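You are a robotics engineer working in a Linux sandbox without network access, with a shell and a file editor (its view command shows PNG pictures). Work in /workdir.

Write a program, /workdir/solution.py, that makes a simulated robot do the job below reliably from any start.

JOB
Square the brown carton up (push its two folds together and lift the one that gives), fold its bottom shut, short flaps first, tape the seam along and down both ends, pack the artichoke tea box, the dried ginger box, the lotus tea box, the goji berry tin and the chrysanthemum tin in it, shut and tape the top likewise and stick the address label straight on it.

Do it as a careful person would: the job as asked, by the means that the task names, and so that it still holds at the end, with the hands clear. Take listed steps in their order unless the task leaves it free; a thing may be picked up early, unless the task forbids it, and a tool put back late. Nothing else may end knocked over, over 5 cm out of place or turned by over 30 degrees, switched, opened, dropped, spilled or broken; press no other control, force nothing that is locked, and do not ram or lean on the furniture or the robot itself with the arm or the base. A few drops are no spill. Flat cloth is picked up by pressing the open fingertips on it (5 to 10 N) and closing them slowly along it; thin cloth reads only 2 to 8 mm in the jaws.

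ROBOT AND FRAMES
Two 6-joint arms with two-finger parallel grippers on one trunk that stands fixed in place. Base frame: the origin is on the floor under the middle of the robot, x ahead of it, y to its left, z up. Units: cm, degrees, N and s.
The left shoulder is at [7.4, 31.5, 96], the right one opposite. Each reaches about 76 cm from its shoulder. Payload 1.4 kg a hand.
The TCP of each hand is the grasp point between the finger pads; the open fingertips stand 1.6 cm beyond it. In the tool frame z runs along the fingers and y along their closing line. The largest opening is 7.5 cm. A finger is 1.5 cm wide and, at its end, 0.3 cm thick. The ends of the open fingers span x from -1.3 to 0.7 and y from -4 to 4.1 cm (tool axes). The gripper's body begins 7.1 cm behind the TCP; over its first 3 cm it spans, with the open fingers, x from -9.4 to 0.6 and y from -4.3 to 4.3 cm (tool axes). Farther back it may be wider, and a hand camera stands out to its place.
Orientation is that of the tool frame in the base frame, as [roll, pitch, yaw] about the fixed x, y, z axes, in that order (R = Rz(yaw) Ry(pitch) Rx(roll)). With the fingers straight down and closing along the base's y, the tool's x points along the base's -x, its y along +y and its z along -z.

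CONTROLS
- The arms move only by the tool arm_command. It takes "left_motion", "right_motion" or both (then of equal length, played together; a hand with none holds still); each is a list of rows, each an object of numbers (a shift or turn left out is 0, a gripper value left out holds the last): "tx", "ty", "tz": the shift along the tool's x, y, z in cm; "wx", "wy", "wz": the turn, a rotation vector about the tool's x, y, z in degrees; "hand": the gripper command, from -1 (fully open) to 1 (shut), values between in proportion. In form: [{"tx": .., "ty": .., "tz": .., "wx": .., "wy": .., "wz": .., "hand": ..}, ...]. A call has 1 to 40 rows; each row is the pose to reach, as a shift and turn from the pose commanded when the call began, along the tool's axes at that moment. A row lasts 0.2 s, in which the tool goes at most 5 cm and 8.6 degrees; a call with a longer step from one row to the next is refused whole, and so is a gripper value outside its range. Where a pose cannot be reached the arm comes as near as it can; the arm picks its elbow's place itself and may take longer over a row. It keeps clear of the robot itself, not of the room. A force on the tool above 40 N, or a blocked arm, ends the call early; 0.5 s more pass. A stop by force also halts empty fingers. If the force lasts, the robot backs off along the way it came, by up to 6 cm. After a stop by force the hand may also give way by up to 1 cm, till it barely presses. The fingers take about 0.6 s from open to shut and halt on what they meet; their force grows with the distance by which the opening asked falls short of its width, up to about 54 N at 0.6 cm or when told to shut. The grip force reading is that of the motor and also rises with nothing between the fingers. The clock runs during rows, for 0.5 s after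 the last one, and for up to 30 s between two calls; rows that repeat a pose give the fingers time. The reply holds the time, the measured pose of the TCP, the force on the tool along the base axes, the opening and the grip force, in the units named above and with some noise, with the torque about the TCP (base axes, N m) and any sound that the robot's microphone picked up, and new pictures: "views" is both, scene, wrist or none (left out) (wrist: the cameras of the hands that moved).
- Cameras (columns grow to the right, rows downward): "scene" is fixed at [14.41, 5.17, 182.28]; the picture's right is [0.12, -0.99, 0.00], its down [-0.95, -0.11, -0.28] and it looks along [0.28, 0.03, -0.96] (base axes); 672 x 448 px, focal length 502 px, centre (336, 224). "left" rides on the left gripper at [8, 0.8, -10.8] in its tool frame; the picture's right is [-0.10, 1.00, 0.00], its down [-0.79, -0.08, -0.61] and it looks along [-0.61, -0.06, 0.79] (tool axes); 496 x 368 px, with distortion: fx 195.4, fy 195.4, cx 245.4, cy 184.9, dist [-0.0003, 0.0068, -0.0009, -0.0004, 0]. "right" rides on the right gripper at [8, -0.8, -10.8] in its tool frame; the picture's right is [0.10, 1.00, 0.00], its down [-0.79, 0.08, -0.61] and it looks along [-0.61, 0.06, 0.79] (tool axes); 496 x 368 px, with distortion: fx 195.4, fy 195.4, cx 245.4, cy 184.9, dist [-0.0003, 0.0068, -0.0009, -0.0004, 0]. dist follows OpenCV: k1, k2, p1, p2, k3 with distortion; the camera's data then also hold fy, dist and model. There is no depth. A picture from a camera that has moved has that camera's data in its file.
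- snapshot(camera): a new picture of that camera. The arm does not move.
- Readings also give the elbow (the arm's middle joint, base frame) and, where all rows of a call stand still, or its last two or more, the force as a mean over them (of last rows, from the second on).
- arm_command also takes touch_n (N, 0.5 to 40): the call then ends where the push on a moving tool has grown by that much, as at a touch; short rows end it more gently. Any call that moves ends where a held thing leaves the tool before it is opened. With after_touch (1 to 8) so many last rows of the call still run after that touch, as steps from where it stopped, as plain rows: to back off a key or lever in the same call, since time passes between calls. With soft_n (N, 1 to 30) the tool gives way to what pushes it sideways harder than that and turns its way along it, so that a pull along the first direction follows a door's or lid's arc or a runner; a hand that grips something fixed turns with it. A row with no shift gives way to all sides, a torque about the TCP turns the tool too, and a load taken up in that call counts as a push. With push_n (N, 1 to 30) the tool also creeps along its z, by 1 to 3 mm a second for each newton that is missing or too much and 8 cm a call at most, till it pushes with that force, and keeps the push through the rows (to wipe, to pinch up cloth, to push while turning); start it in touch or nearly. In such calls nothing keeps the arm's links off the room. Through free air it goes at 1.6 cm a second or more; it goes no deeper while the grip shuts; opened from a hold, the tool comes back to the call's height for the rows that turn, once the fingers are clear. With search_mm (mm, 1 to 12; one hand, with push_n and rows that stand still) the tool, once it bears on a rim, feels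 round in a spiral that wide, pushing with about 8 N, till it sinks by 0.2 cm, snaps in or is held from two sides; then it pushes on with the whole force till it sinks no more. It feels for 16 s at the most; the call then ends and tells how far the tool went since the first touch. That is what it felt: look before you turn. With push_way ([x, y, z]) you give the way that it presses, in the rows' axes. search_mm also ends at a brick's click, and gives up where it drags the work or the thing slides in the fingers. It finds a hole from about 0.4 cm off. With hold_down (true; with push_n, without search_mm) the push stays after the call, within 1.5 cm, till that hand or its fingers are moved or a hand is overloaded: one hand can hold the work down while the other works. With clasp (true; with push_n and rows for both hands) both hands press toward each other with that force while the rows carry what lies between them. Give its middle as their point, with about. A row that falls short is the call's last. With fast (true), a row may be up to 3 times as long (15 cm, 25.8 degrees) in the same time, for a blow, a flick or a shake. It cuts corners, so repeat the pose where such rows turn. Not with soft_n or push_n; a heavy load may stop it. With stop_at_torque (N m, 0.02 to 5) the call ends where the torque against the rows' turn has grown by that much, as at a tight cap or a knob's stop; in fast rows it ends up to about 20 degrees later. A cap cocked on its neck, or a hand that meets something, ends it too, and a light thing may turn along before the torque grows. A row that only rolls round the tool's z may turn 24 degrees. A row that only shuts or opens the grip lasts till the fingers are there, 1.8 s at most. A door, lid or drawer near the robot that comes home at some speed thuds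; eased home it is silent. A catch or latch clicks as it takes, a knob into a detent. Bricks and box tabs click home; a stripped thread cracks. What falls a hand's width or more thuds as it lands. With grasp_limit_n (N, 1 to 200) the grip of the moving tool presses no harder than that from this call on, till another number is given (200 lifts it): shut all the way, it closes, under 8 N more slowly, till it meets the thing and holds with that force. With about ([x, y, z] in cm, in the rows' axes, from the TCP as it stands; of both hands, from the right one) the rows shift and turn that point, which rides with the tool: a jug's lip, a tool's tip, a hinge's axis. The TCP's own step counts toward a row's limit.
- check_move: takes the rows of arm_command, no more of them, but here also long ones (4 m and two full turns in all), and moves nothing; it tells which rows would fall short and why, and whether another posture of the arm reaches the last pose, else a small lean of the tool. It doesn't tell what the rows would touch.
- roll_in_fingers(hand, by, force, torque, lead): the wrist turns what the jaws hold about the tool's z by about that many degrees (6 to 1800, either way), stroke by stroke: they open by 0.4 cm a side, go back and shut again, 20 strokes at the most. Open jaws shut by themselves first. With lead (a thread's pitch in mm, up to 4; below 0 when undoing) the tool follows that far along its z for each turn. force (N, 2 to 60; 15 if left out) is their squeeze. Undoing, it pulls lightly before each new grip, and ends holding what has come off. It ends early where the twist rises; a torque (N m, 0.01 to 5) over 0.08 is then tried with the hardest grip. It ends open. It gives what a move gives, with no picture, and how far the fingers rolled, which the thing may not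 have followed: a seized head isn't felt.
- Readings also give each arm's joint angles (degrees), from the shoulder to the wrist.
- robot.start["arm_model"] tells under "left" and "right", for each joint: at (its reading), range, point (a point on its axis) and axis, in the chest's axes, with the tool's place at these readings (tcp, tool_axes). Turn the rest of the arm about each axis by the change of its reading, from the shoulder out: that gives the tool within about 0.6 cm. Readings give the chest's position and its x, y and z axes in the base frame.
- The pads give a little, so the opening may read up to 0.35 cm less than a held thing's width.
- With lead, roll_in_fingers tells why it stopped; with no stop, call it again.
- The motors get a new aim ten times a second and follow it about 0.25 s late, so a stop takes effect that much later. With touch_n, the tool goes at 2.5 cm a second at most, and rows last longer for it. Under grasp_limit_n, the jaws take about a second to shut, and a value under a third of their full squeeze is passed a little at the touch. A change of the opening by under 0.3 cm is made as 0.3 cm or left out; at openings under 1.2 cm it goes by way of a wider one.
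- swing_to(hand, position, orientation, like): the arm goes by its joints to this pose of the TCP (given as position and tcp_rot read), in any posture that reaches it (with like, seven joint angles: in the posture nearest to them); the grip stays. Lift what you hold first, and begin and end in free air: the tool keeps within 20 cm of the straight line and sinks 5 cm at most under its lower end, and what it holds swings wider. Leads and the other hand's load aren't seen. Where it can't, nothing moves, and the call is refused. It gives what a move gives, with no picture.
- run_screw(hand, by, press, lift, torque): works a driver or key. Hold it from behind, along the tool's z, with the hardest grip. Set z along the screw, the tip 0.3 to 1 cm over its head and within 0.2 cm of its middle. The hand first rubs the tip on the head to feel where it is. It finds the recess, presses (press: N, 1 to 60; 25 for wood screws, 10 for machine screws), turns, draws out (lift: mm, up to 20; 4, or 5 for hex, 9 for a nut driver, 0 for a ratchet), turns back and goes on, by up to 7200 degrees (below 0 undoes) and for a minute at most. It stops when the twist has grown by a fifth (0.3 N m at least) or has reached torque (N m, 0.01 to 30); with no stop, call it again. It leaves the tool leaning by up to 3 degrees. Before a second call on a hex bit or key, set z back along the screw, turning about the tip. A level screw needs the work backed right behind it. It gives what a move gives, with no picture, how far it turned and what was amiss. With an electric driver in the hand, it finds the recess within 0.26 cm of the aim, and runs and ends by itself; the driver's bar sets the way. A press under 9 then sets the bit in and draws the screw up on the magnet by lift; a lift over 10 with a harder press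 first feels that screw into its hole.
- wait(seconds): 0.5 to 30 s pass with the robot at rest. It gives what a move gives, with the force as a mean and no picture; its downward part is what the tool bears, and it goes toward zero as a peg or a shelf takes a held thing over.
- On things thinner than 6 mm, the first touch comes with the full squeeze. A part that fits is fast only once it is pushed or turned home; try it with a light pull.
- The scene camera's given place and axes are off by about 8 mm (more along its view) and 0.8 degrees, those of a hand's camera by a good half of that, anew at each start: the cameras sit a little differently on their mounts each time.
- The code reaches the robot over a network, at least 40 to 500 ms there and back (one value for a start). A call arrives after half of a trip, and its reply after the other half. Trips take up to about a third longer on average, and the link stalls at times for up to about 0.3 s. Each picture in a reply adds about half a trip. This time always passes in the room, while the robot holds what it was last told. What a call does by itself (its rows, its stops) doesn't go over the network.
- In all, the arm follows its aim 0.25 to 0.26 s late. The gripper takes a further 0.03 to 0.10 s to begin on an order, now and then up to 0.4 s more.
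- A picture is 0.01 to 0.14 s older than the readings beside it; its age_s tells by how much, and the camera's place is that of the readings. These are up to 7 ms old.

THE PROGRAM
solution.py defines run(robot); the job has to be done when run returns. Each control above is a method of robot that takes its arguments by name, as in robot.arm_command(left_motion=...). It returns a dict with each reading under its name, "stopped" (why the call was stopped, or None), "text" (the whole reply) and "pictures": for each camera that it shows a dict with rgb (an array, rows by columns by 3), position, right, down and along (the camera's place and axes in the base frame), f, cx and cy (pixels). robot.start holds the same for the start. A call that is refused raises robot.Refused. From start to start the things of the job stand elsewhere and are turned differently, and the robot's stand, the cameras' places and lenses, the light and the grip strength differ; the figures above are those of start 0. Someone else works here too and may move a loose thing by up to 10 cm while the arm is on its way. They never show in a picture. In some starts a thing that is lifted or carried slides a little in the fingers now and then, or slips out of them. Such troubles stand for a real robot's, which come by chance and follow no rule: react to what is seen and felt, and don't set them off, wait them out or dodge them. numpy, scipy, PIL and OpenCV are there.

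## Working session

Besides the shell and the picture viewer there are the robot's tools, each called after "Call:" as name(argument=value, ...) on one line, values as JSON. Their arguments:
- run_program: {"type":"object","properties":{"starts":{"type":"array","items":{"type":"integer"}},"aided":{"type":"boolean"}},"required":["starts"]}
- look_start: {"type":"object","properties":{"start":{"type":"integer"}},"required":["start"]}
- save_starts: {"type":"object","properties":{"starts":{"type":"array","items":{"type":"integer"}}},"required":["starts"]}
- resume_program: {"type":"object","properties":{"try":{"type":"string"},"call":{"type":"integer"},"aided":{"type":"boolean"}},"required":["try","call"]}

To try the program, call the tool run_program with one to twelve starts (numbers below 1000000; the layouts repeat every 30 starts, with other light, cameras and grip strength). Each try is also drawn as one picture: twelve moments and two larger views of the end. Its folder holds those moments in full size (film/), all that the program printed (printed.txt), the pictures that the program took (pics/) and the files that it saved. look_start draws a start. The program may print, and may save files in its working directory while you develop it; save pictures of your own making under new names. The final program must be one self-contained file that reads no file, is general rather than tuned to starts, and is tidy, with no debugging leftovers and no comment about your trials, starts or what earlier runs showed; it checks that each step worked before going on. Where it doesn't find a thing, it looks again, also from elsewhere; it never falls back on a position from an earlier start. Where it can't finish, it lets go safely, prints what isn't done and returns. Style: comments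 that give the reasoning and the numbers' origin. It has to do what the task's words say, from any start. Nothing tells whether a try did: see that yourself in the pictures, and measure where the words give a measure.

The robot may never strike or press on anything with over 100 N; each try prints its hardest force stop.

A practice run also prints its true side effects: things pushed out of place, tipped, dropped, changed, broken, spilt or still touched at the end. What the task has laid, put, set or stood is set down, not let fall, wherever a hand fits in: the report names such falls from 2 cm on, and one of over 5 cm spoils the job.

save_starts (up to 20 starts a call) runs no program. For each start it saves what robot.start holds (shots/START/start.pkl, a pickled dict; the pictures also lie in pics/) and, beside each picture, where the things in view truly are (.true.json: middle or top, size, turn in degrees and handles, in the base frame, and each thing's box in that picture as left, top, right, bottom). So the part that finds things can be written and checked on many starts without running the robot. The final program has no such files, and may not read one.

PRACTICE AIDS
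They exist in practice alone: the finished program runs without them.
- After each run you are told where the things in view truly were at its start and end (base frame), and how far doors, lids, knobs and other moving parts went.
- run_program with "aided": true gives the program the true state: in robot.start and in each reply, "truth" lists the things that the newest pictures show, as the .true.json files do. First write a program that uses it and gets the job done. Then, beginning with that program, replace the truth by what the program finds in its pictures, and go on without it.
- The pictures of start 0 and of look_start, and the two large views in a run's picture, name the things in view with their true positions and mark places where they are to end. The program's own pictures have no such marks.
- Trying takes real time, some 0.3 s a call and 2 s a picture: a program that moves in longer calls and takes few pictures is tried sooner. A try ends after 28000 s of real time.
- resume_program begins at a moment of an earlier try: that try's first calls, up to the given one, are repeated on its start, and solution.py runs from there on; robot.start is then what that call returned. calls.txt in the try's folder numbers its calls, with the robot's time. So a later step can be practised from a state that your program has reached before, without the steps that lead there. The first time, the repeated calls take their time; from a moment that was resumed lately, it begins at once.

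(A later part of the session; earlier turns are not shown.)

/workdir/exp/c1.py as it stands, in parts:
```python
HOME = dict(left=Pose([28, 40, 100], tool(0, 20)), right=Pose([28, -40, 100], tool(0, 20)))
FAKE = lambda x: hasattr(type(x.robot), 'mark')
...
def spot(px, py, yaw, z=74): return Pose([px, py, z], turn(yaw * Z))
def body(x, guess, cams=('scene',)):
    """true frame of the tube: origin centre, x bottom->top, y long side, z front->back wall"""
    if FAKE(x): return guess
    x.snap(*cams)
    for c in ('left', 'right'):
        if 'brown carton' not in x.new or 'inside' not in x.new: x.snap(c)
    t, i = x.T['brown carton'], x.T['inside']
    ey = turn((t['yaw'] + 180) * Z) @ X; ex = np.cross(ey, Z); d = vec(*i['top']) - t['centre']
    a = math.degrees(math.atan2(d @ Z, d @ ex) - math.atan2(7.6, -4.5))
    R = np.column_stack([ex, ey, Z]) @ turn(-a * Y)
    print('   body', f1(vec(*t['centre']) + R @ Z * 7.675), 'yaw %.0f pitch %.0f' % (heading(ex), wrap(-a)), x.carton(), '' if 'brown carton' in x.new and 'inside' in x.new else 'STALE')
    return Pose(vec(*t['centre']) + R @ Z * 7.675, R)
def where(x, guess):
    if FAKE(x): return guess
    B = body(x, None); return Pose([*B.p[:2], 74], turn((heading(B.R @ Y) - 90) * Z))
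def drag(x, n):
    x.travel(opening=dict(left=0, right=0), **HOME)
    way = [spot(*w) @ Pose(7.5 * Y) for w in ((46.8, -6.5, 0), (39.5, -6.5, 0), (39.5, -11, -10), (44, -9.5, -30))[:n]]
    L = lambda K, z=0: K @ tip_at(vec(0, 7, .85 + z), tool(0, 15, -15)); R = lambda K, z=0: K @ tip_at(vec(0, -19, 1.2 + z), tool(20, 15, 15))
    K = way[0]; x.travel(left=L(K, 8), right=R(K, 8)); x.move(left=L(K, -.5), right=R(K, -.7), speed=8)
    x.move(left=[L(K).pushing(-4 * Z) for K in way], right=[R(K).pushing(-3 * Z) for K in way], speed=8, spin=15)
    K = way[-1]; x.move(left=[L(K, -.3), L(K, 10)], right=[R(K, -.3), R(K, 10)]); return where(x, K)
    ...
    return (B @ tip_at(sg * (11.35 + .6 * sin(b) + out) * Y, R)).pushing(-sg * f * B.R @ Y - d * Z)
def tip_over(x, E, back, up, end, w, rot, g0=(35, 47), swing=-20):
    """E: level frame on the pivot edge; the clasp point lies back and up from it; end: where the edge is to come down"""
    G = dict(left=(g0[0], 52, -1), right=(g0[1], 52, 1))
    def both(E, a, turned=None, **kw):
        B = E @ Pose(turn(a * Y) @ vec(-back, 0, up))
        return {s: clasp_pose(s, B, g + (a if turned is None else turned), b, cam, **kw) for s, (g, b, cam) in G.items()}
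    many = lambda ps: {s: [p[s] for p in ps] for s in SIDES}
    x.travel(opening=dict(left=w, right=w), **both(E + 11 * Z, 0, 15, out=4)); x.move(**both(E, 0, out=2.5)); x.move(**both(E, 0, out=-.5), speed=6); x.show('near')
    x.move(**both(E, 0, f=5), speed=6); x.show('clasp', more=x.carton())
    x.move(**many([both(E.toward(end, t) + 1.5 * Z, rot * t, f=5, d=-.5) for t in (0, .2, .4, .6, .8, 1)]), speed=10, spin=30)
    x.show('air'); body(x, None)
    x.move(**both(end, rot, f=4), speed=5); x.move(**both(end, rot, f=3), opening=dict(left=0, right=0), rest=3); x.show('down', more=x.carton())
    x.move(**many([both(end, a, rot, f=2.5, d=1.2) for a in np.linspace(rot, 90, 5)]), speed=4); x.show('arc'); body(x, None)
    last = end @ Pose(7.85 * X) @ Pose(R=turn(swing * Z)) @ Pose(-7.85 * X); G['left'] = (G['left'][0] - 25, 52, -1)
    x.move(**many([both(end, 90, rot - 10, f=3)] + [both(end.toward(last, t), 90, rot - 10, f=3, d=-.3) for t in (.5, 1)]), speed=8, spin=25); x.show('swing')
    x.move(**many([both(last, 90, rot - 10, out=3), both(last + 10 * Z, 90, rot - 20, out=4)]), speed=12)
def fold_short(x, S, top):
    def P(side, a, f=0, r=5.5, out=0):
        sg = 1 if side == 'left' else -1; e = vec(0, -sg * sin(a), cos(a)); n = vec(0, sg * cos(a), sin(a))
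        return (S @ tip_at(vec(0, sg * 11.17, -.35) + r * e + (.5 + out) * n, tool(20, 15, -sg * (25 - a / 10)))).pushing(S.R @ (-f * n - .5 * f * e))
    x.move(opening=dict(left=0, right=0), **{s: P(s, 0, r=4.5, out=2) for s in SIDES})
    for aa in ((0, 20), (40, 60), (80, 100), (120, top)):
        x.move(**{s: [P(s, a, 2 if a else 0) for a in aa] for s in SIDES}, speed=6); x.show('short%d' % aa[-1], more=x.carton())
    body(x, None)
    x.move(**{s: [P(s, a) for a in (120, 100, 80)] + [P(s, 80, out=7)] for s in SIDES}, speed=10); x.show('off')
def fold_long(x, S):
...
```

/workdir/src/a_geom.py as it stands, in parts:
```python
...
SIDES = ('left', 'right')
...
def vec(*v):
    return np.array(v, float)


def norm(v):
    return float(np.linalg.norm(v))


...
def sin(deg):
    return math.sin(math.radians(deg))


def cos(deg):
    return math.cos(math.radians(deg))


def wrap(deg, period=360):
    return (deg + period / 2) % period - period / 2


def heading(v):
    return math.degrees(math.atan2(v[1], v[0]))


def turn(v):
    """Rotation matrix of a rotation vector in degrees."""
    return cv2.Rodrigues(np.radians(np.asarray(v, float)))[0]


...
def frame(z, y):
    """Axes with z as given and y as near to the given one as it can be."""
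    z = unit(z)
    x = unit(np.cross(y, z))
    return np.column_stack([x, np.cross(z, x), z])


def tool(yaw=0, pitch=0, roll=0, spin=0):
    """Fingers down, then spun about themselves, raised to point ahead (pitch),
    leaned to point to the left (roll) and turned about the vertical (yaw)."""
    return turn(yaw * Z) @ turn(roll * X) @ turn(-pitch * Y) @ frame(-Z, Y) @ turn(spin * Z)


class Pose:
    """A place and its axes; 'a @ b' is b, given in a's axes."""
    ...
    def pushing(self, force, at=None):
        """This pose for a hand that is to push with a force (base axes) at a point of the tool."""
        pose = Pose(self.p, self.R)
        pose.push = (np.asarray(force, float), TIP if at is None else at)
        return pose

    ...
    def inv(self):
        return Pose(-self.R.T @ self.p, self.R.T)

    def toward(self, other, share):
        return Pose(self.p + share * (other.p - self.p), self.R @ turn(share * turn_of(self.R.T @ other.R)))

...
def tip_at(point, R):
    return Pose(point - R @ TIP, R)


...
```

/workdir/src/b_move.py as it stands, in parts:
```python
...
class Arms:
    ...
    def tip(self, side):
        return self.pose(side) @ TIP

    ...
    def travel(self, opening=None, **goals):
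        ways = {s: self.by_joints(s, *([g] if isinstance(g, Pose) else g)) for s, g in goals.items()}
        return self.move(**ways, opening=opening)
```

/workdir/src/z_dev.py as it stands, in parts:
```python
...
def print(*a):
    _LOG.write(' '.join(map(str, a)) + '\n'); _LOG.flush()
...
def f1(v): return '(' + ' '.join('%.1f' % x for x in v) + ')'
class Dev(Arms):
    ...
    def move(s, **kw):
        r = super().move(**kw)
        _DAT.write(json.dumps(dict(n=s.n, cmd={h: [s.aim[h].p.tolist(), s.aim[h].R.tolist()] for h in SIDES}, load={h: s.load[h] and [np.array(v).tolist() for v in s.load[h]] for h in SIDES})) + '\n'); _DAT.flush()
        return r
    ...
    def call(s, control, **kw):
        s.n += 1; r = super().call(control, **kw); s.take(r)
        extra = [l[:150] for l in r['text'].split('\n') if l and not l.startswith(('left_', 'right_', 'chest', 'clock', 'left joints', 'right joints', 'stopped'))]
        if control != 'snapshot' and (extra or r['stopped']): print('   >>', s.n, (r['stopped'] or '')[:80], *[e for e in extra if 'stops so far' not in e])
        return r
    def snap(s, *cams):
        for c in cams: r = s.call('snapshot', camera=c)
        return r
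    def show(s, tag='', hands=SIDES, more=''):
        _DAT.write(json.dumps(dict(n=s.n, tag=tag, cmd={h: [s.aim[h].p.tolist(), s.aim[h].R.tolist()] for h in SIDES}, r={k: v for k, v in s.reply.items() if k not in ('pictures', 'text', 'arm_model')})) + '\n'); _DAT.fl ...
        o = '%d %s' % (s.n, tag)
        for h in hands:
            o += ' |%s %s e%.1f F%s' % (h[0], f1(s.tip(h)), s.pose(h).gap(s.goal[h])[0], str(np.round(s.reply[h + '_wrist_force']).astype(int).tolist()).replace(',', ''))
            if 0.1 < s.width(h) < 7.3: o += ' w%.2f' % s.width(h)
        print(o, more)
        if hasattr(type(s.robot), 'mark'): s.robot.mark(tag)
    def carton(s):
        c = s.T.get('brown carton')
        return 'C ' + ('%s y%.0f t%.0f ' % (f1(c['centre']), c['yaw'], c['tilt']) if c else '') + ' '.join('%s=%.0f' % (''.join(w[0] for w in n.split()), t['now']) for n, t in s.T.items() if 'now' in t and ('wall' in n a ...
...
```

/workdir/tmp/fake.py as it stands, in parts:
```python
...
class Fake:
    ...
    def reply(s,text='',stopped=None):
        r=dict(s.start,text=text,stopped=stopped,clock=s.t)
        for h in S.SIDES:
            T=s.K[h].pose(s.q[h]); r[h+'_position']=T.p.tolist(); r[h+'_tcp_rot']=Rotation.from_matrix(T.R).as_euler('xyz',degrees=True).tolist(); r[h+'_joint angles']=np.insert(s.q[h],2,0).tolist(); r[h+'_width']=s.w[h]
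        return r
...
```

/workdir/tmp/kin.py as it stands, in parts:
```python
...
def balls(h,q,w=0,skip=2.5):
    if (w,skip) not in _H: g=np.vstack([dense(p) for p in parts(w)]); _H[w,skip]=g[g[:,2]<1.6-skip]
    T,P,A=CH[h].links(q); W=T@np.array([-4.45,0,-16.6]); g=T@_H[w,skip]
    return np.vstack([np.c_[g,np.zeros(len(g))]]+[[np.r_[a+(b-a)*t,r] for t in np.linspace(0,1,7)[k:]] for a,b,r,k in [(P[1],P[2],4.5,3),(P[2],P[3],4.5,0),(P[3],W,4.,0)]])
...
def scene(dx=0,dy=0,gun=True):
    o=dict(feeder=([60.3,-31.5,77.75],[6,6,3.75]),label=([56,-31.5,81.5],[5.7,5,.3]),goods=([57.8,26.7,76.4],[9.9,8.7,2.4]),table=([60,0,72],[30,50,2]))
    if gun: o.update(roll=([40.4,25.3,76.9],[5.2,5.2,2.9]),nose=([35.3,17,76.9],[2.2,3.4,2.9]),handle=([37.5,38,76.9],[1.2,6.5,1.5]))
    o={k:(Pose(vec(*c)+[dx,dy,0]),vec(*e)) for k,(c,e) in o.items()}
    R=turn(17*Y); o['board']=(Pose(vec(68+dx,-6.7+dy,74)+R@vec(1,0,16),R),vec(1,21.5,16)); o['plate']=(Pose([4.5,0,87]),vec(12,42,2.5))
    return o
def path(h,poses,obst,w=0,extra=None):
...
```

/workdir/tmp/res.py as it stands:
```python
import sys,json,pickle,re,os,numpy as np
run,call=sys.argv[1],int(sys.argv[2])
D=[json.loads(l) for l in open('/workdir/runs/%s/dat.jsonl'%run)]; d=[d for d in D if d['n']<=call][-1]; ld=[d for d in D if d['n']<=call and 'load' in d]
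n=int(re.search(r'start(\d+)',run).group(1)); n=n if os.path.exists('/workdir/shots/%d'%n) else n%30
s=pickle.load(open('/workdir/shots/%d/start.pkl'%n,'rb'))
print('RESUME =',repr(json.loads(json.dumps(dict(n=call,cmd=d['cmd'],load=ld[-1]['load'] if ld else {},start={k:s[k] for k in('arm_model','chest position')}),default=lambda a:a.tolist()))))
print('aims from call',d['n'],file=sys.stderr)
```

```bash
cd /workdir
cat > tmp/s4.py <<'EOF'
from kin import *
def hold(E,phi,psi,lean,cam,back=17.6,r=4.5,y=0):
    H=turn(phi*Y)@vec(-back,y,15.52); d=vec(-cos(psi),0,sin(psi))
    return E@tip_at(H+r*d,frame(-d*cos(lean)+Y*sin(lean),cam*vec(sin(psi),0,cos(psi))))
for h in SIDES:
  for yaw0,yaw1 in((-8,-8),(-8,-30)):
    res=[]
    for l0,p0,p1,cam in itertools.product((0,15,30),(10,25,35),(75,85,90),(1,-1)):
        l0*=1 if h=='right' else -1; M=[]
        for dx,dy,x0,x1,back in((0,0,42,42,17.6),(-10,10,41,38,17.6),(5,-5,45,46,17.6),(0,0,42,42,10.1)):
            E0=Pose([x0,-7+dy,74],turn(yaw0*Z))@Pose((back-5)*X); E1=Pose([x1,-7+dy,74],turn(yaw1*Z))@Pose(-7.85*X)
            P=[hold(E0,0,p0,l0,cam,back,9.5),hold(E0,0,p0,l0,cam,back)]+[hold(E0.toward(E1,t),62*t,p0+(p1-p0)*t,l0,cam,back)+2*t*Z for t in(.33,.66,1)]+[hold(E1,90,p1,l0,cam,back),hold(E1,90,p1,l0,cam,back,9)]
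            m,w,Q=path(h,P,scene(dx,dy),2); M.append((min(m/4,w[0]),round(m),w))
            if M[-1][0]<-1: break
        res.append((min(M),(l0,p0,p1,cam)))
    res.sort(reverse=True); print(h,yaw0,yaw1,*['%s %d %.1f %s;'%(p,r[1],float(r[2][0]),r[2][1]) for r,p in res[:6]])
EOF
cd tmp; python3 s4.py
```

```text
left -8 -8 (-30, 25, 75, -1) 0 -9.0 reach3; (-30, 35, 90, -1) 0 -9.0 reach2; (-30, 35, 85, -1) 0 -9.0 reach2; (0, 10, 90, -1) 0 -9.0 reach0; (0, 10, 85, -1) 0 -9.0 reach0; (0, 10, 75, -1) 0 -9.0 reach0;
left -8 -30 (0, 10, 90, -1) 0 -9.0 reach0; (0, 10, 85, -1) 0 -9.0 reach0; (0, 10, 75, -1) 0 -9.0 reach0; (-15, 25, 90, -1) 0 -9.0 reach0; (-15, 25, 85, -1) 0 -9.0 reach0; (-15, 25, 75, -1) 0 -9.0 reach0;
right -8 -8 (30, 35, 75, -1) 20 8.8 plate; (30, 25, 75, -1) 11 5.5 plate; (15, 35, 75, -1) 9 6.7 plate; (15, 25, 75, -1) 9 3.9 plate; (30, 25, 85, -1) 0 5.5 plate; (30, 35, 85, -1) 0 8.8 plate;
right -8 -30 (30, 35, 85, -1) 20 8.8 plate; (30, 35, 75, -1) 20 8.8 plate; (30, 35, 90, -1) 12 8.8 plate; (30, 25, 90, -1) 11 5.5 plate; (30, 25, 85, -1) 11 5.5 plate; (30, 25, 75, -1) 11 5.5 plate;
```

```bash
cd /workdir; python3 - <<'EOF'
s=open('exp/c1.py').read()
a=s.index('def body'); b=s.index('def drag')
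s=s[:a]+'''def body(x, hint=0):
    """true frame of the tube: origin centre, x bottom->top, y long side, z front->back wall"""
    if FAKE(x): return None
    for c in ('scene', 'left', 'right'):
        x.snap(c)
        if 'brown carton' in x.new: break
    t = x.T['brown carton']; ey = turn((t['yaw'] + 180) * Z) @ X; ex = np.cross(ey, Z)
    a = min((t['tilt'], -t['tilt']), key=lambda a: abs(wrap(a - hint)))
    R = np.column_stack([ex, ey, Z]) @ turn(a * Y)
    print('   body', f1(vec(*t['centre']) + R @ Z * 7.675), 'yaw %.0f' % heading(ex), x.carton(), '' if 'brown carton' in x.new else 'STALE')
    return Pose(vec(*t['centre']) + R @ Z * 7.675, R)
def where(x, guess, hint=0):
    if FAKE(x): return guess
    B = body(x, hint); return Pose([*B.p[:2], 74], turn((heading(B.R @ Y) - 90) * Z))
'''+s[b:]
a=s.index('def tip_over'); b=s.index('def fold_short')
s=s[:a]+'''def stand_up(x, E0, E1, back, hint):
    def hold(E, phi, psi, r=4.5, tilt=None):
        H = turn(phi * Y) @ vec(-back, 0, 15.52); t = psi if tilt is None else tilt
        return E @ tip_at(H + r * vec(-cos(psi), 0, sin(psi)), frame(vec(cos(t), 0, -sin(t)) * cos(30) + Y * sin(30), -vec(sin(t), 0, cos(t))))
    x.travel(opening=dict(right=5), right=hold(E0, 0, 0, 10.5, 30) + 2 * Z); x.move(right=hold(E0, 0, 0, 4.3, 30), speed=8)
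    x.move(right=hold(E0, 0, 15, 4.3, 30), opening=dict(right=2), speed=8); x.move(right=hold(E0, 0, 30), opening=dict(right=0), rest=3); x.show('pinch', ['right'], x.carton())
    top = math.degrees(math.atan2(back, 15.52)); A = E1 @ Pose(-2 * X)
    for t in (.33, .66, 1):
        x.move(right=hold(E0.toward(A, t), top * t, 30 + 57 * t), speed=10); x.show('up%.1f' % t, ['right'], x.carton())
    x.move(right=hold(E1, top + 9, 87) + 3 * Z, speed=8, rest=3); x.show('hang', ['right']); body(x, hint - 30)
    for phi in np.linspace(top + 15, 90, 3):
        x.move(right=hold(E1, phi, 87).pushing(-1.5 * Z), speed=8); x.show('phi%.0f' % phi, ['right'], x.carton())
    x.move(right=hold(E1, 90, 87), opening=dict(right=2.5), rest=3); x.move(right=hold(E1, 90, 87, 10), speed=10); x.show('free', ['right'])
'''+s[b:]
s=s.replace("    body(x, None)\n","    body(x, 90)\n")
s=s.replace("""    x.move(opening=dict(left=0, right=0), **{s: P(s, 0, r=4.5, out=2) for s in SIDES})
""","""    x.move(right=x.goal['right'] + S.R @ Y * -15)
    x.travel(opening=dict(left=0, right=0), **{s: P(s, 0, r=5, out=4) for s in SIDES}); x.move(**{s: P(s, 0, r=5, out=1.5) for s in SIDES})
""")
s=s.replace("""    body(x, 90)
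    x.move(**{s: [P(s, a) for a in (120""","""    body(x, 90); x.call('wait', seconds=5)
    x.move(**{s: [P(s, a) for a in (120""")
open('exp/c1.py','w').write(s)
EOF
python3 tmp/res.py 014_start89 31 > tmp/r.py
cat > exp/e11.py <<'EOF'
def main(robot):
    x = Dev(robot); K = where(x, spot(41, -8.7, -8)); K1 = spot(42, -6, -30)
    stand_up(x, K @ Pose(12.55 * X), K1 @ Pose(-7.85 * X), 17.6, 90); K = where(x, K1, 90)
    if not FAKE(x) and x.T['brown carton']['tilt'] < 80: return
    fold_short(x, K + 17.6 * Z, 135); K = where(x, K, 90)
    fold_long(x, K + 17.6 * Z); K = where(x, K, 90)
    x.travel(**HOME); body(x, 90)
EOF
./mk.sh src/a_geom.py src/b_move.py src/z_dev.py tmp/r.py exp/c1.py exp/e11.py; python3 tmp/fake.py 89
```

```text
== 89 t=56 calls 29
>> 32  CLEAR right plate=1.7 <35 pinch |r (3>aims from call 31
```

Call:
resume_program(try="014_start89", call=31, aided=true)

```text
start 89: the program ran to its end; ended at 130 s after 37 calls; force stops 0; side effects: none; picture: runs/016_start89/film.png
truly, at the start (base frame, cm): brown carton middle [46.8, 1.0, 74.2], turned -90.0 degrees; artichoke tea box middle [65.0, 31.5, 76.8], turned -90.0 degrees; brown carton inside top [42.3, 1.0, 81.8], turned -90.0 degrees; dried ginger box middle [57.6, 31.5, 76.8], turned -90.0 degrees; lotus tea box middle [50.2, 31.5, 76.8], turned -90.0 degrees; goji berry tin middle [62.8, 20.7, 76.8], turned -90.0 degrees; chrysanthemum tin middle [52.8, 20.7, 76.8], turned -90.0 degrees; address label middle [57.7, -31.5, 81.5], turned -90.0 degrees; brown carton front bottom flap middle [37.9, 1.0, 74.2], turned to 0.0 degrees (shut 90.0, open 0.0); brown carton left bottom flap middle [38.3, 4.5, 74.8], turned to 0.0 degrees (shut 90.0, open 0.0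); brown carton back bottom flap middle [37.9, -14.0, 75.1], turned to 0.0 degrees (shut 90.0, open 0.0); brown carton left wall middle [46.8, 4.5, 74.8], turned to 2.0 degrees (shut 90.0, open 0.0); brown carton back wall middle [46.8, -14.0, 75.1], turned to 178.0 degrees (shut 90.0, open 0.0); red tape gun middle [39.3, 29.0, 76.9], turned -90.0 degrees; brown carton left top flap middle [55.3, 4.5, 74.8], turned to 0.0 degrees (shut 90.0, open 0.0); brown carton front top flap middle [55.7, 1.0, 74.2], turned to 0.0 degrees (shut 90.0, open 0.0)
truly, at the end (base frame, cm): brown carton middle [31.9, -6.4, 86.6], turned -124.0 degrees; artichoke tea box middle [65.0, 31.5, 76.8], turned -90.0 degrees; brown carton inside top [38.2, -10.7, 91.1], turned -124.0 degrees; dried ginger box middle [57.6, 31.5, 76.8], turned -90.0 degrees; lotus tea box middle [50.2, 31.5, 76.8], turned -90.0 degrees; goji berry tin middle [62.8, 20.7, 76.8], turned -90.0 degrees; chrysanthemum tin middle [52.8, 20.7, 76.8], turned -90.0 degrees; address label middle [57.7, -31.5, 81.5], turned -90.0 degrees; brown carton right wall middle [31.7, -20.3, 86.6], turned to 86.7 degrees (shut 90.0, open 0.0); brown carton right bottom flap middle [33.7, -17.5, 93.0], turned to 64.6 degrees (shut 90.0, open 0.0); red tape gun middle [39.3, 29.0, 76.9], turned -90.0 degrees; brown carton back bottom flap middle [44.2, -15.8, 95.5], turned to -2.2 degrees (shut 90.0, open 0.0); brown carton right top flap middle [31.6, -20.3, 78.2], turned to 0.0 degrees (shut 90.0, open 0.0); brown carton back wall middle [44.1, -15.7, 86.6], turned to 93.3 degrees (shut 90.0, open 0.0); brown carton front bottom flap middle [31.9, -6.4, 95.5], turned to 1.2 degrees (shut 90.0, open 0.0); brown carton back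 top flap middle [44.1, -15.7, 77.8], turned to -0.1 degrees (shut 90.0, open 0.0)
truly, parts that move: brown carton front bottom flap turns from 90 (shut) to 0 (open) degrees: 0 at the start, 0 to 2.7 on the way, 1.2 at the end; brown carton left bottom flap turns from 90 (shut) to 0 (open) degrees: 0 at the start, 0 to 14.8 on the way, 3.7 at the end; brown carton back bottom flap turns from 90 (shut) to 0 (open) degrees: 0 at the start, -18.7 to 3.7 on the way, -2.2 at the end; brown carton left wall turns from 90 (shut) to 0 (open) degrees: 2 at the start, 2 to 135 on the way, 89.4 at the end; brown carton back wall turns from 90 (shut) to 0 (open) degrees: 178 at the start, 45 to 178 on the way, 93.3 at the end; brown carton left top flap turns from 90 (shut) to 0 (open) degrees: 0 at the start, 0 to 1.9 on the way, 1.3 at the end; brown carton front top flap turns from 90 (shut) to 0 (open) degrees: 0 at the start, -10.5 to 0.2 on the way, -0.5 at the end; brown carton back top flap turns from 90 (shut) to 0 (open) degrees: 0 at the start, -0.1 to 11.1 on the way, -0.1 at the end
```

```bash
cd /workdir; cut -c1-190 runs/016_start89/log.txt
```

```text
   body (41.0 -8.7 81.9) yaw -8 C (41.0 -8.7 74.2) y-98 t0 bw=88 lw=92 ltf=1 rw=92 
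36 pinch |r (32.4 -7.2 92.5) e0.8 F[0 0 0] w0.27 C (40.0 -8.0 75.1) y-98 t7 bbf=-18 bw=86 lw=94 ltf=1 rw=94
37 up0.3 |r (32.4 -3.2 98.1) e1.1 F[0 -2 -2] w0.27 C (34.3 -3.4 78.9) y-106 t24 bbf=-19 bw=86 lw=94 ltf=1 rw=94
38 up0.7 |r (33.1 -1.0 101.6) e1.0 F[-2 -4 -1] w0.26 C (27.3 1.6 83.5) y-111 t50 bbf=-12 bw=86 lw=94 ltf=1 rw=94
39 up1.0 |r (33.0 -1.3 101.6) e0.5 F[-4 -2 -3] w0.26 C (21.5 5.5 87.5) y-116 t76 bbf=-8 bw=90 lw=90 ltf=1 rw=90
40 hang |r (38.1 -4.0 104.4) e0.3 F[-1 0 -2] w0.26 
   body (33.2 -0.5 92.3) yaw -27 C (26.6 2.9 90.4) y-117 t76 bbf=-8 bw=90 lw=90 ltf=1 rw=90 
42 phi64 |r (39.8 -5.5 100.5) e0.9 F[1 0 1] w0.26 C (28.1 1.4 86.8) y-117 t77 bbf=-8 bw=90 lw=90 ltf=1 rw=90
43 phi77 |r (43.6 -7.5 98.5) e1.2 F[-6 -2 -4] w0.26 C (30.7 0.0 87.0) y-117 t86 bw=90 lw=90 ltf=1 rw=90
44 phi90 |r (47.3 -9.1 96.9) e1.4 F[-6 -1 3] w0.26 C (34.3 -1.0 86.7) y-117 t90 bbf=4 bw=90 lw=90 btf=4 ltf=1 rw=90
46 free |r (48.1 -9.5 101.8) e0.2 F[-6 -2 -4] w2.46 
   body (41.0 -4.4 86.6) yaw -27 C (34.2 -0.9 86.6) y-117 t90 bbf=-3 bw=90 lw=90 btf=1 ltf=1 rw=90 
51 short20 |l (45.8 5.2 96.1) e1.0 F[1 3 1] |r (36.4 -13.6 96.3) e0.6 F[-2 -5 1] C (34.2 -1.0 86.6) y-116 t90 bbf=-3 lbf=8 bw=90 lw=90 btf=1 ltf=1 rbf=14 rw=90
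52 short60 |l (46.1 4.7 94.6) e3.5 F[3 5 3] |r (37.2 -11.9 94.3) e1.7 F[0 -4 3] C (34.2 -1.0 86.6) y-116 t90 bbf=-3 lbf=15 bw=90 lw=90 btf=1 ltf=1 rbf=44 rw=90
53 short100 |l (46.1 3.7 92.1) e4.0 F[2 4 3] |r (37.5 -11.1 90.8) e1.8 F[2 -1 5] C (33.6 -2.0 86.6) y-117 t90 bbf=-3 lbf=15 bw=92 lw=88 btf=1 ltf=1 rbf=98 rw=88
54 short135 |l (46.2 3.1 91.0) e4.0 F[-2 3 10] |r (38.5 -11.1 89.2) e1.7 F[1 0 9] C (33.4 -3.0 86.6) y-116 t90 bbf=-4 lbf=14 bw=92 lw=88 btf=1 ltf=1 rbf=110 rw=88
   body (40.3 -6.4 86.6) yaw -26 C (33.4 -3.0 86.6) y-116 t90 bbf=-4 lbf=14 bw=92 lw=88 btf=4 ltf=1 rbf=110 
57 off |l (44.2 1.9 99.7) e0.1 F[-6 4 -2] |r (37.8 -10.6 99.2) e0.4 F[-1 0 -1] 
   body (38.3 -9.3 86.6) yaw -23 C (31.2 -6.3 86.6) y-113 t90 bbf=-4 lbf=4 bw=91 lw=89 btf=4 ltf=1 rbf=65 ftf=-1 
61 long20 |l (31.1 -5.6 94.9) e2.4 F[-6 3 1] |r (44.8 -12.4 96.6) e0.9 F[5 -3 3] C (31.2 -5.6 86.6) y-119 t90 bbf=2 lbf=4 bw=90 lw=90 fbf=3 ltf=1 rbf=65
62 long60 |l (31.4 -5.3 91.8) e4.8 F[-8 6 4] |r (45.7 -12.5 96.0) e4.3 F[0 -6 5] C (31.4 -5.7 86.6) y-119 t90 bbf=2 lbf=4 bw=89 lw=91 btf=2 fbf=2 ltf=1 rbf=65 ftf=-1
63 long90 |l (32.4 -5.9 91.6) e3.6 F[-10 12 12] |r (47.6 -12.9 95.7) e7.3 F[4 -9 13] C (32.4 -6.3 86.5) y-119 t90 bbf=2 lbf=4 bw=89 lw=91 btf=11 fbf=2 ltf=1 rbf=65 ftf=-10
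   body (39.1 -10.0 86.5) yaw -29 C (32.4 -6.3 86.5) y-119 t90 bbf=2 lbf=4 bw=89 lw=91 btf=11 fbf=2 ltf=1 rbf=65 ftf=-10 
65 off |l (31.0 -5.9 98.1) e1.2 F[0 2 -1] |r (45.6 -12.6 99.0) e0.7 F[-2 1 -3] 
   body (38.8 -10.0 87.1) yaw -28 C (32.0 -6.4 86.6) y-118 t86 lbf=4 bw=91 lw=89 ltf=1 rbf=65 
   body (38.3 -10.7 86.6) yaw -34 C (31.9 -6.4 86.6) y-124 t90 bbf=-2 lbf=4 bw=93 fbf=1 ltf=1 rbf=65 
```

```bash
cd /workdir; head -3 runs/016_start89/calls.txt; sed -n '14,18p' runs/016_start89/calls.txt; wc -l runs/016_start89/calls.txt; python3 - <<'EOF'
s=open('exp/c1.py').read()
a=s.index('def fold_short')
s=s[:a]+'''def fold(x, S, kind, goals, hold):
    """S: frame on the rim's middle"""
    if kind == 'short': out = dict(left=Y, right=-Y); H = {s: 11.17 * out[s] - .35 * Z for s in SIDES}; f = dict.fromkeys(SIDES, 4.); r0 = 5.8; R = lambda s, a: tool(20, 15, -out[s][1] * (25 - a / 10))
    else: out = dict(left=-X, right=X); H = {s: 7.67 * out[s] for s in SIDES}; f = dict.fromkeys(SIDES, 6.); r0 = 6.2; R = lambda s, a: tool(35, 40, -30) if s == 'left' else tool(90, 45, 15)
    e = lambda s, a: -out[s] * sin(a) + Z * cos(a); n = lambda s, a: out[s] * cos(a) + Z * sin(a)
    def P(s, a, f=0, off=0, r=None):
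        r = r or r0 - (1.4 if kind == 'long' else .5) * min(a, 90) ** 2 / 8100
        return (S @ tip_at(H[s] + r * e(s, a) + (.5 + off) * n(s, a), R(s, a))).pushing(S.R @ (-f * n(s, a)))
    def state(s):
        d = S.inv() @ x.tip(s) - H[s]; r = math.hypot(d @ out[s], d @ Z)
        return math.degrees(math.atan2(-d @ out[s], d @ Z) + .5 / r), r
    if kind == 'short':
        x.move(right=x.goal['right'] + S.R @ Y * -15); x.travel(opening=dict(left=0, right=0), **{s: P(s, 0, off=4) for s in SIDES})
    else:
        y = S.R @ Y; x.move(left=[P('left', 0, 0, -4, 10) + 10 * y, P('left', 0, 0, 2, 9.5) + 6 * y], right=[P('right', 0, 0, -6, 10) + -14 * y, P('right', 0, 0, 2, 9) + -12 * y])
    x.move(**{s: P(s, 0, off=1.5) for s in SIDES}); x.move(**{s: P(s, 0, off=-.3) for s in SIDES}, speed=5)
    for a in goals:
        for attempt in range(3):
            x.move(**{s: P(s, a, f[s]) for s in SIDES}, speed=7)
            lag = {s: math.radians(a - state(s)[0]) * state(s)[1] for s in SIDES}
            print(x.n, kind, a, *['%s f%.1f a%.0f r%.1f F%.0f' % (s[0], f[s], *state(s), norm(x.reply[s + '_wrist_force'])) for s in SIDES], x.carton().replace('bw=90 ', '').replace('lw=90 ', '').replace('rw=90', ''))
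            if FAKE(x): break
            for s in SIDES: f[s] = np.clip(f[s] + lag[s], 2, 12)
            if max(lag.values()) < 1: break
    for t in hold:
        x.move(**{s: P(s, a, f[s]) for s in SIDES}, speed=7); x.call('wait', seconds=t); body(x, 90)
        x.move(**{s: [P(s, a - 25, f[s] / 2), P(s, a - 50), P(s, a - 55, off=1.5)] for s in SIDES}, speed=8); body(x, 90)
        if t != hold[-1]: x.move(**{s: [P(s, a - 50), P(s, a - 25, f[s] / 2)] for s in SIDES}, speed=8)
    x.move(**{s: P(s, a - 55, off=7 if kind == 'short' else 4) for s in SIDES}, speed=10)
'''
open('exp/c1.py','w').write(s)
EOF
python3 tmp/res.py 016_start89 46 > tmp/r.py
cat > exp/e11.py <<'EOF'
def main(robot):
    x = Dev(robot); K = where(x, spot(41, -4.4, -27), 90)
    fold(x, K + 17.6 * Z, 'short', (12, 30, 50, 70, 90, 112, 135), (4,)); K = where(x, K, 90)
    fold(x, K + 17.6 * Z, 'long', (12, 30, 50, 70, 90), (2, 20)); K = where(x, K, 90)
    x.travel(**HOME); body(x, 90)
EOF
./mk.sh src/a_geom.py src/b_move.py src/z_dev.py tmp/r.py exp/c1.py exp/e11.py; python3 tmp/fake.py 89
```

```text
1 3.0 s arm_command
2 6.3 s arm_command
3 8.4 s arm_command
14 27.4 s arm_command
15 28.9 s arm_command
16 30.4 s arm_command
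17 32.5 s arm_command
18 33.8 s arm_command
68 runs/016_start89/calls.txt
== 89 t=69 calls 32aims from call 46
```

Call:
resume_program(try="016_start89", call=46, aided=true)

```text
start 89: the program ran to its end; ended at 185 s after 52 calls; force stops 0; side effects: none; picture: runs/017_start89/film.png
truly, at the start (base frame, cm): brown carton middle [46.8, 1.0, 74.2], turned -90.0 degrees; artichoke tea box middle [65.0, 31.5, 76.8], turned -90.0 degrees; brown carton inside top [42.3, 1.0, 81.8], turned -90.0 degrees; dried ginger box middle [57.6, 31.5, 76.8], turned -90.0 degrees; lotus tea box middle [50.2, 31.5, 76.8], turned -90.0 degrees; goji berry tin middle [62.8, 20.7, 76.8], turned -90.0 degrees; chrysanthemum tin middle [52.8, 20.7, 76.8], turned -90.0 degrees; address label middle [57.7, -31.5, 81.5], turned -90.0 degrees; brown carton front bottom flap middle [37.9, 1.0, 74.2], turned to 0.0 degrees (shut 90.0, open 0.0); brown carton left bottom flap middle [38.3, 4.5, 74.8], turned to 0.0 degrees (shut 90.0, open 0.0); brown carton back bottom flap middle [37.9, -14.0, 75.1], turned to 0.0 degrees (shut 90.0, open 0.0); brown carton left wall middle [46.8, 4.5, 74.8], turned to 2.0 degrees (shut 90.0, open 0.0); brown carton back wall middle [46.8, -14.0, 75.1], turned to 178.0 degrees (shut 90.0, open 0.0); red tape gun middle [39.3, 29.0, 76.9], turned -90.0 degrees; brown carton left top flap middle [55.3, 4.5, 74.8], turned to 0.0 degrees (shut 90.0, open 0.0); brown carton front top flap middle [55.7, 1.0, 74.2], turned to 0.0 degrees (shut 90.0, open 0.0)
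truly, at the end (base frame, cm): brown carton middle [34.5, -0.7, 86.6], turned -117.0 degrees; artichoke tea box middle [65.0, 31.5, 76.8], turned -90.0 degrees; brown carton inside top [41.3, -4.2, 91.1], turned -117.0 degrees; dried ginger box middle [57.6, 31.5, 76.8], turned -90.0 degrees; lotus tea box middle [50.2, 31.5, 76.8], turned -90.0 degrees; goji berry tin middle [62.8, 20.7, 76.8], turned -90.0 degrees; chrysanthemum tin middle [52.8, 20.7, 76.8], turned -90.0 degrees; address label middle [57.7, -31.5, 81.5], turned -90.0 degrees; red tape gun middle [39.3, 29.0, 76.9], turned -90.0 degrees; brown carton right wall middle [36.2, -14.1, 86.6], turned to 90.7 degrees (shut 90.0, open 0.0); brown carton right bottom flap middle [37.8, -10.9, 92.5], turned to 71.1 degrees (shut 90.0, open 0.0); brown carton right top flap middle [36.2, -14.1, 78.1], turned to 0.1 degrees (shut 90.0, open 0.0); brown carton back bottom flap middle [47.6, -7.3, 95.4], turned to 10.4 degrees (shut 90.0, open 0.0); brown carton front bottom flap middle [34.6, -0.8, 95.5], turned to 1.5 degrees (shut 90.0, open 0.0); label feeder middle [60.3, -31.5, 77.7], turned -90.0 degrees; brown carton left wall middle [46.5, 5.8, 86.6], turned to 90.7 degrees (shut 90.0, open 0.0)
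truly, parts that move: brown carton front bottom flap turns from 90 (shut) to 0 (open) degrees: 0 at the start, -0.3 to 9.1 on the way, 1.5 at the end; brown carton left bottom flap turns from 90 (shut) to 0 (open) degrees: 0 at the start, 0 to 142.3 on the way, 85.1 at the end; brown carton back bottom flap turns from 90 (shut) to 0 (open) degrees: 0 at the start, -18.7 to 23.7 on the way, 10.4 at the end; brown carton left wall turns from 90 (shut) to 0 (open) degrees: 2 at the start, 2 to 93.7 on the way, 90.7 at the end; brown carton back wall turns from 90 (shut) to 0 (open) degrees: 178 at the start, 86.3 to 178 on the way, 89.3 at the end; brown carton left top flap turns from 90 (shut) to 0 (open) degrees: 0 at the start, 0 to 1.3 on the way, 1.3 at the end; brown carton front top flap turns from 90 (shut) to 0 (open) degrees: 0 at the start, -15.7 to 0.7 on the way, -4.4 at the end; brown carton right bottom flap turns from 90 (shut) to 0 (open) degrees: -0 at the start, -0 to 120.3 on the way, 71.1 at the end
```

```bash
cd /workdir; cut -c1-190 runs/017_start89/log.txt
```

```text
   body (41.0 -4.4 86.6) yaw -27 C (34.2 -0.9 86.6) y-117 t90 bbf=-3 bw=90 rw=90 lw=90 
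52 short 12 l f4.0 a16 r5.7 F4 r f4.0 a12 r5.7 F4 C (33.9 -1.2 86.6) y-116 t90 bbf=-3 rbf=12 lbf=10  ltf=1
53 short 30 l f3.6 a25 r5.7 F7 r f4.0 a28 r5.5 F7 C (33.9 -1.2 86.6) y-116 t90 bbf=-3 rbf=27 lbf=19  ltf=1
54 short 50 l f4.1 a45 r5.5 F6 r f4.2 a48 r5.4 F6 C (33.9 -1.2 86.6) y-116 t90 bbf=-3 rbf=46 lbf=40  ltf=1
55 short 70 l f4.6 a67 r5.5 F7 r f4.4 a69 r5.3 F5 C (33.8 -1.2 86.6) y-116 t90 bbf=-3 rbf=66 lbf=65  ltf=1
56 short 90 l f4.9 a88 r5.1 F7 r f4.5 a90 r5.2 F4 C (33.8 -1.2 86.6) y-116 t90 bbf=-3 rbf=87 lbf=89  ltf=1
57 short 112 l f5.0 a115 r4.9 F8 r f4.5 a111 r5.0 F6 C (33.8 -1.2 86.6) y-116 t90 bbf=-3 rbf=108 lbf=117  ltf=1
58 short 135 l f4.8 a137 r4.6 F6 r f4.5 a120 r5.0 F9 C (34.1 -1.2 86.6) y-116 t90 bbf=-3 rbf=115 bw=91 lbf=139 rw=89 lw=89 ltf=1
59 short 135 l f4.6 a139 r4.7 F5 r f5.8 a123 r4.8 F11 C (34.1 -1.2 86.6) y-116 t90 bbf=-3 rbf=117 bw=91 lbf=142 rw=89 lw=89 ltf=1
60 short 135 l f4.3 a139 r4.8 F3 r f6.8 a126 r4.8 F12 C (34.1 -1.2 86.6) y-116 t90 bbf=-4 rbf=119 bw=91 lbf=142 rw=89 lw=89 ltf=1
   body (41.0 -4.6 86.6) yaw -26 C (34.1 -1.2 86.6) y-116 t90 bbf=-4 rbf=120 bw=91 lbf=142 rw=89 lw=89 ltf=1 
   body (40.9 -4.5 86.6) yaw -26 C (34.0 -1.1 86.6) y-116 t90 bbf=-5 rbf=72 bw=91 lbf=86 rw=89 lw=89 ltf=1 
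   body (40.9 -4.5 86.6) yaw -26 C (34.0 -1.1 86.6) y-116 t90 bbf=-5 rbf=72 bw=91 lbf=86 rw=89 lw=89 ltf=1 
71 long 12 l f6.0 a9 r5.8 F10 r f6.0 a15 r6.0 F10 C (33.7 -0.9 86.6) y-117 t90 bbf=8 rbf=72 lbf=86 fbf=9  ltf=1
72 long 30 l f6.3 a15 r3.1 F10 r f5.7 a14 r5.7 F15 C (34.2 -1.0 86.6) y-118 t90 bbf=11 rbf=72 bw=89 lbf=86 fbf=6 rw=91 lw=91 ltf=1
73 long 30 l f7.1 a15 r3.0 F12 r f7.3 a16 r5.6 F5 C (34.2 -1.0 86.6) y-118 t90 bbf=12 rbf=72 bw=89 lbf=86 fbf=6 rw=91 lw=91 ltf=1
74 long 30 l f7.9 a15 r3.0 F10 r f8.6 a17 r5.6 F9 C (34.2 -1.1 86.6) y-118 t90 bbf=12 rbf=72 bw=89 lbf=86 fbf=5 rw=91 lw=91 ltf=1
75 long 50 l f8.6 a88 r0.3 F13 r f9.9 a22 r4.2 F17 C (34.2 -1.0 86.6) y-119 t90 bbf=15 rbf=72 bw=88 lbf=86 fbf=3 rw=92 lw=92 ltf=1
76 long 50 l f8.4 a88 r0.3 F13 r f12.0 a23 r4.1 F14 C (34.2 -1.0 86.6) y-119 t90 bbf=15 rbf=72 bw=88 lbf=86 fbf=3 rw=92 lw=92 ltf=1
77 long 50 l f8.2 a82 r0.3 F13 r f12.0 a23 r4.1 F16 C (34.2 -1.0 86.6) y-119 t90 bbf=15 rbf=73 bw=88 lbf=86 fbf=3 rw=92 lw=92 ltf=1
78 long 70 l f8.0 a142 r0.5 F18 r f12.0 a14 r3.8 F21 C (34.7 -1.3 86.6) y-119 t90 bbf=16 rbf=73 bw=88 lbf=86 fbf=3 rw=92 lw=92 ltf=1 ftf=-4
79 long 70 l f7.4 a138 r0.5 F19 r f12.0 a12 r3.9 F19 C (34.7 -1.3 86.6) y-119 t90 bbf=16 rbf=73 bw=88 lbf=86 fbf=3 rw=92 lw=92 ltf=1 ftf=-4
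80 long 70 l f6.8 a130 r0.6 F17 r f12.0 a11 r3.9 F18 C (34.8 -1.3 86.6) y-119 t90 bbf=16 rbf=73 bw=88 lbf=86 fbf=3 rw=92 lw=92 ltf=1 ftf=-4
81 long 90 l f6.1 a111 r2.0 F17 r f12.0 a-18 r3.7 F18 C (36.0 -2.0 86.4) y-119 t90 bbf=17 rbf=74 bw=88 lbf=86 fbf=2 rw=92 lw=92 ltf=1 ftf=-15
82 long 90 l f5.4 a110 r2.1 F17 r f12.0 a-18 r3.7 F19 C (36.1 -2.1 86.4) y-119 t90 bbf=17 rbf=74 bw=88 lbf=87 fbf=2 rw=92 lw=92 ltf=1 ftf=-15
83 long 90 l f4.7 a109 r2.1 F16 r f12.0 a-18 r3.7 F19 C (36.1 -2.1 86.4) y-119 t90 bbf=18 rbf=74 bw=88 lbf=87 fbf=2 rw=92 lw=92 ltf=1 ftf=-15
   body (42.9 -6.0 86.4) yaw -30 C (36.3 -2.2 86.4) y-120 t90 bbf=22 rbf=76 bw=88 lbf=88 rw=92 lw=92 ltf=1 ftf=-16 
   body (40.6 -4.4 89.5) yaw -31 C (34.1 -0.5 90.3) y-121 t96 bbf=14 rbf=72 bw=88 lbf=87 fbf=2 rw=92 lw=92 ltf=1 ftf=-3 
   body (42.1 -6.2 86.4) yaw -34 C (35.7 -1.9 86.5) y-124 t91 bbf=24 rbf=78 bw=88 lbf=88 rw=92 lw=92 ltf=1 ftf=-13 
   body (41.0 -4.5 89.9) yaw -31 C (34.4 -0.6 90.4) y-121 t94 bbf=15 rbf=72 bw=88 lbf=86 fbf=2 rw=92 lw=92 ltf=1 ftf=-4 
   body (41.3 -4.2 86.6) yaw -27 C (34.5 -0.7 86.6) y-117 t90 bbf=10 rbf=71 bw=89 lbf=85 fbf=2 rw=91 lw=91 ltf=1 ftf=-4 
   body (41.3 -4.2 86.6) yaw -27 C (34.5 -0.7 86.6) y-117 t90 bbf=10 rbf=71 lbf=85 fbf=2 rw=91 lw=91 ltf=1 ftf=-4 
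```

```bash
cd /workdir
cat > tmp/s3.py <<'EOF'
from kin import *
from scipy.spatial.distance import cdist
yaw=-30
def P(h,S,a,R,dx,r=5.3,out=0):
    sg=1 if h=='left' else -1; e=vec(0,-sg*sin(a),cos(a)); n=vec(0,sg*cos(a),sin(a))
    return S@tip_at(vec(dx,sg*11.17,-.35)+r*e+(.5+out)*n,R)
SS=[(Pose([x,-6+dy,z],turn(yaw*Z)),dx,dy) for dx,dy,x,z in((0,0,42,91.6),(5,-5,45,91.6),(-10,10,39,91.6),(0,0,42,84.1),(5,-5,45,84.1))]
best={}
for h in SIDES:
    res=[]; sg=1 if h=='left' else -1
    for y,p0,p1,r,ox in itertools.product((30,45,60,75),(30,40),(15,25),(-15,0,15),(-3,-1.5,0)):
        R=lambda a:tool(-sg*y,p0+(p1-p0)*max(0,a-90)/60,r); M=[];B=[]
        for S,dx,dy in SS:
            ob=dict(far=(S@Pose([7.67,0,-1]),vec(.2,11,8.5)),near=(S@Pose([-7.67,0,-1]),vec(.2,11,8.5)))
            m,w,Q=path(h,[P(h,S,a,R(a),ox,out=o) for a,o in((0,3),(50,0),(90,0),(120,0),(150,0))],scene(dx,dy),0,lambda i:dict(ob,**(dict(rim=(S@Pose([0,sg*11.17,-5.35]),vec(7.5,.2,5))) if i>0 else {}))); M.append((min(m/6,w[0]+1),round(m),w))
            if M[-1][0]<1: break
            B.append([balls(h,q) for q in Q[2:]])
        else: res.append((min(M),(-sg*y,p0,p1,r,ox),B[0]))
    res.sort(key=lambda r:-r[0][0]); best[h]=res[:14]; print(h,len(res))
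o=[]
for a in best['left']:
    for b in best['right']:
        d=min((cdist(u[:,:3],v[:,:3])-u[:,3:]-v[:,3]).min() for u,v in zip(a[2],b[2])); o.append((min(d/1.5,a[0][0],b[0][0]),round(d,1),a[1],a[0][1:],b[1],b[0][1:]))
o.sort(reverse=True)
for r in o[:8]: print(*r[1:])
EOF
cd tmp; time python3 s3.py | sed 's/np.float64//g'
```

```text
left 1
right 38
3.8 (-30, 30, 25, 0, 0) (13, ((0.2), 'near')) (30, 30, 15, 15, 0) (38, ((0.2), 'far'))
3.7 (-30, 30, 25, 0, 0) (13, ((0.2), 'near')) (75, 40, 25, 0, 0) (35, ((0.3), 'rim'))
3.5 (-30, 30, 25, 0, 0) (13, ((0.2), 'near')) (75, 40, 15, 15, -3) (36, ((0.5), 'near'))
3.4 (-30, 30, 25, 0, 0) (13, ((0.2), 'near')) (60, 40, 25, 0, 0) (32, ((0.3), 'near'))
3.0 (-30, 30, 25, 0, 0) (13, ((0.2), 'near')) (75, 30, 25, 0, -1.5) (38, ((0.3), 'near'))
2.8 (-30, 30, 25, 0, 0) (13, ((0.2), 'near')) (60, 30, 15, 15, -3) (37, ((0.4), 'rim'))
2.6 (-30, 30, 25, 0, 0) (13, ((0.2), 'near')) (75, 40, 15, 0, 0) (35, ((0.9), 'rim'))
2.5 (-30, 30, 25, 0, 0) (13, ((0.2), 'near')) (75, 30, 25, 0, 0) (38, ((0.3), 'rim'))
real	0m9.541s
user	0m9.379s
sys	0m0.157s
```

```bash
cd /workdir; python3 - <<'EOF'
s=open('exp/c1.py').read()
s=s.replace("tool(20, 15, -out[s][1] * (25 - a / 10))","tool(0, 18, -out[s][1] * (25 - a / 9))")
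s=s.replace("r = r or r0 - (1.4 if kind == 'long' else .5) * min(a, 90) ** 2 / 8100","r = r or r0 - (1.4 if kind == 'long' else .65) * a ** 2 / 8100")
s=s.replace("            if max(lag.values()) < 1: break\n","            if max(lag.values()) < 1: break\n        else:\n            if a < 100: x.move(**{s: P(s, 0, off=2) for s in SIDES}); return False\n")
s=s.replace("off=7 if kind == 'short' else 4) for s in SIDES}, speed=10)","off=7 if kind == 'short' else 4) for s in SIDES}, speed=10); return True")
open('exp/c1.py','w').write(s)
EOF
sed -i 's/(12, 30, 50, 70, 90, 112, 135), (4,))/(12, 35, 60, 85, 110, 125, 140), (3, 20))/' exp/e11.py
./mk.sh src/a_geom.py src/b_move.py src/z_dev.py tmp/r.py exp/c1.py exp/e11.py; python3 tmp/fake.py 89
```

```text
== 89 t=94 calls 36
```

Call:
resume_program(try="016_start89", call=46, aided=true)

```text
start 89: the program ran to its end; ended at 203 s after 49 calls; force stops 0; side effects: none; picture: runs/018_start89/film.png
truly, at the start (base frame, cm): brown carton middle [46.8, 1.0, 74.2], turned -90.0 degrees; artichoke tea box middle [65.0, 31.5, 76.8], turned -90.0 degrees; brown carton inside top [42.3, 1.0, 81.8], turned -90.0 degrees; dried ginger box middle [57.6, 31.5, 76.8], turned -90.0 degrees; lotus tea box middle [50.2, 31.5, 76.8], turned -90.0 degrees; goji berry tin middle [62.8, 20.7, 76.8], turned -90.0 degrees; chrysanthemum tin middle [52.8, 20.7, 76.8], turned -90.0 degrees; address label middle [57.7, -31.5, 81.5], turned -90.0 degrees; brown carton front bottom flap middle [37.9, 1.0, 74.2], turned to 0.0 degrees (shut 90.0, open 0.0); brown carton left bottom flap middle [38.3, 4.5, 74.8], turned to 0.0 degrees (shut 90.0, open 0.0); brown carton back bottom flap middle [37.9, -14.0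, 75.1], turned to 0.0 degrees (shut 90.0, open 0.0); brown carton left wall middle [46.8, 4.5, 74.8], turned to 2.0 degrees (shut 90.0, open 0.0); brown carton back wall middle [46.8, -14.0, 75.1], turned to 178.0 degrees (shut 90.0, open 0.0); red tape gun middle [39.3, 29.0, 76.9], turned -90.0 degrees; brown carton left top flap middle [55.3, 4.5, 74.8], turned to 0.0 degrees (shut 90.0, open 0.0); brown carton front top flap middle [55.7, 1.0, 74.2], turned to 0.0 degrees (shut 90.0, open 0.0)
truly, at the end (base frame, cm): brown carton middle [38.2, -3.7, 86.6], turned -121.0 degrees; artichoke tea box middle [65.0, 31.5, 76.8], turned -90.0 degrees; brown carton inside top [44.8, -7.6, 91.1], turned -121.0 degrees; dried ginger box middle [57.6, 31.5, 76.8], turned -90.0 degrees; lotus tea box middle [50.2, 31.5, 76.8], turned -90.0 degrees; goji berry tin middle [62.8, 20.7, 76.8], turned -90.0 degrees; chrysanthemum tin middle [52.8, 20.7, 76.8], turned -90.0 degrees; address label middle [57.7, -31.5, 81.5], turned -90.0 degrees; red tape gun middle [39.3, 29.0, 76.9], turned -90.0 degrees; brown carton right wall middle [39.2, -17.1, 86.6], turned to 91.3 degrees (shut 90.0, open 0.0); brown carton right bottom flap middle [41.0, -13.8, 91.6], turned to 85.3 degrees (shut 90.0, open 0.0); brown carton right top flap middle [39.1, -17.1, 78.2], turned to -0.0 degrees (shut 90.0, open 0.0); brown carton back bottom flap middle [49.2, -9.9, 94.4], turned to 46.0 degrees (shut 90.0, open 0.0); brown carton front bottom flap middle [38.4, -3.8, 95.5], turned to 2.8 degrees (shut 90.0, open 0.0); brown carton back wall middle [51.6, -11.3, 86.6], turned to 88.7 degrees (shut 90.0, open 0.0); label feeder middle [60.3, -31.5, 77.7], turned -90.0 degrees
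truly, parts that move: brown carton front bottom flap turns from 90 (shut) to 0 (open) degrees: 0 at the start, 0 to 13.6 on the way, 2.8 at the end; brown carton left bottom flap turns from 90 (shut) to 0 (open) degrees: 0 at the start, 0 to 145.2 on the way, 88.1 at the end; brown carton back bottom flap turns from 90 (shut) to 0 (open) degrees: 0 at the start, -2.7 to 90.3 on the way, 46 at the end; brown carton left wall turns from 90 (shut) to 0 (open) degrees: 2 at the start, 2 to 92 on the way, 91.3 at the end; brown carton back wall turns from 90 (shut) to 0 (open) degrees: 178 at the start, 88 to 178 on the way, 88.7 at the end; brown carton left top flap turns from 90 (shut) to 0 (open) degrees: 0 at the start, 0 to 1.3 on the way, 1.3 at the end; brown carton front top flap turns from 90 (shut) to 0 (open) degrees: 0 at the start, -6 to 0.7 on the way, -1 at the end; brown carton right bottom flap turns from 90 (shut) to 0 (open) degrees: -0 at the start, -0 to 140.9 on the way, 85.3 at the end
```

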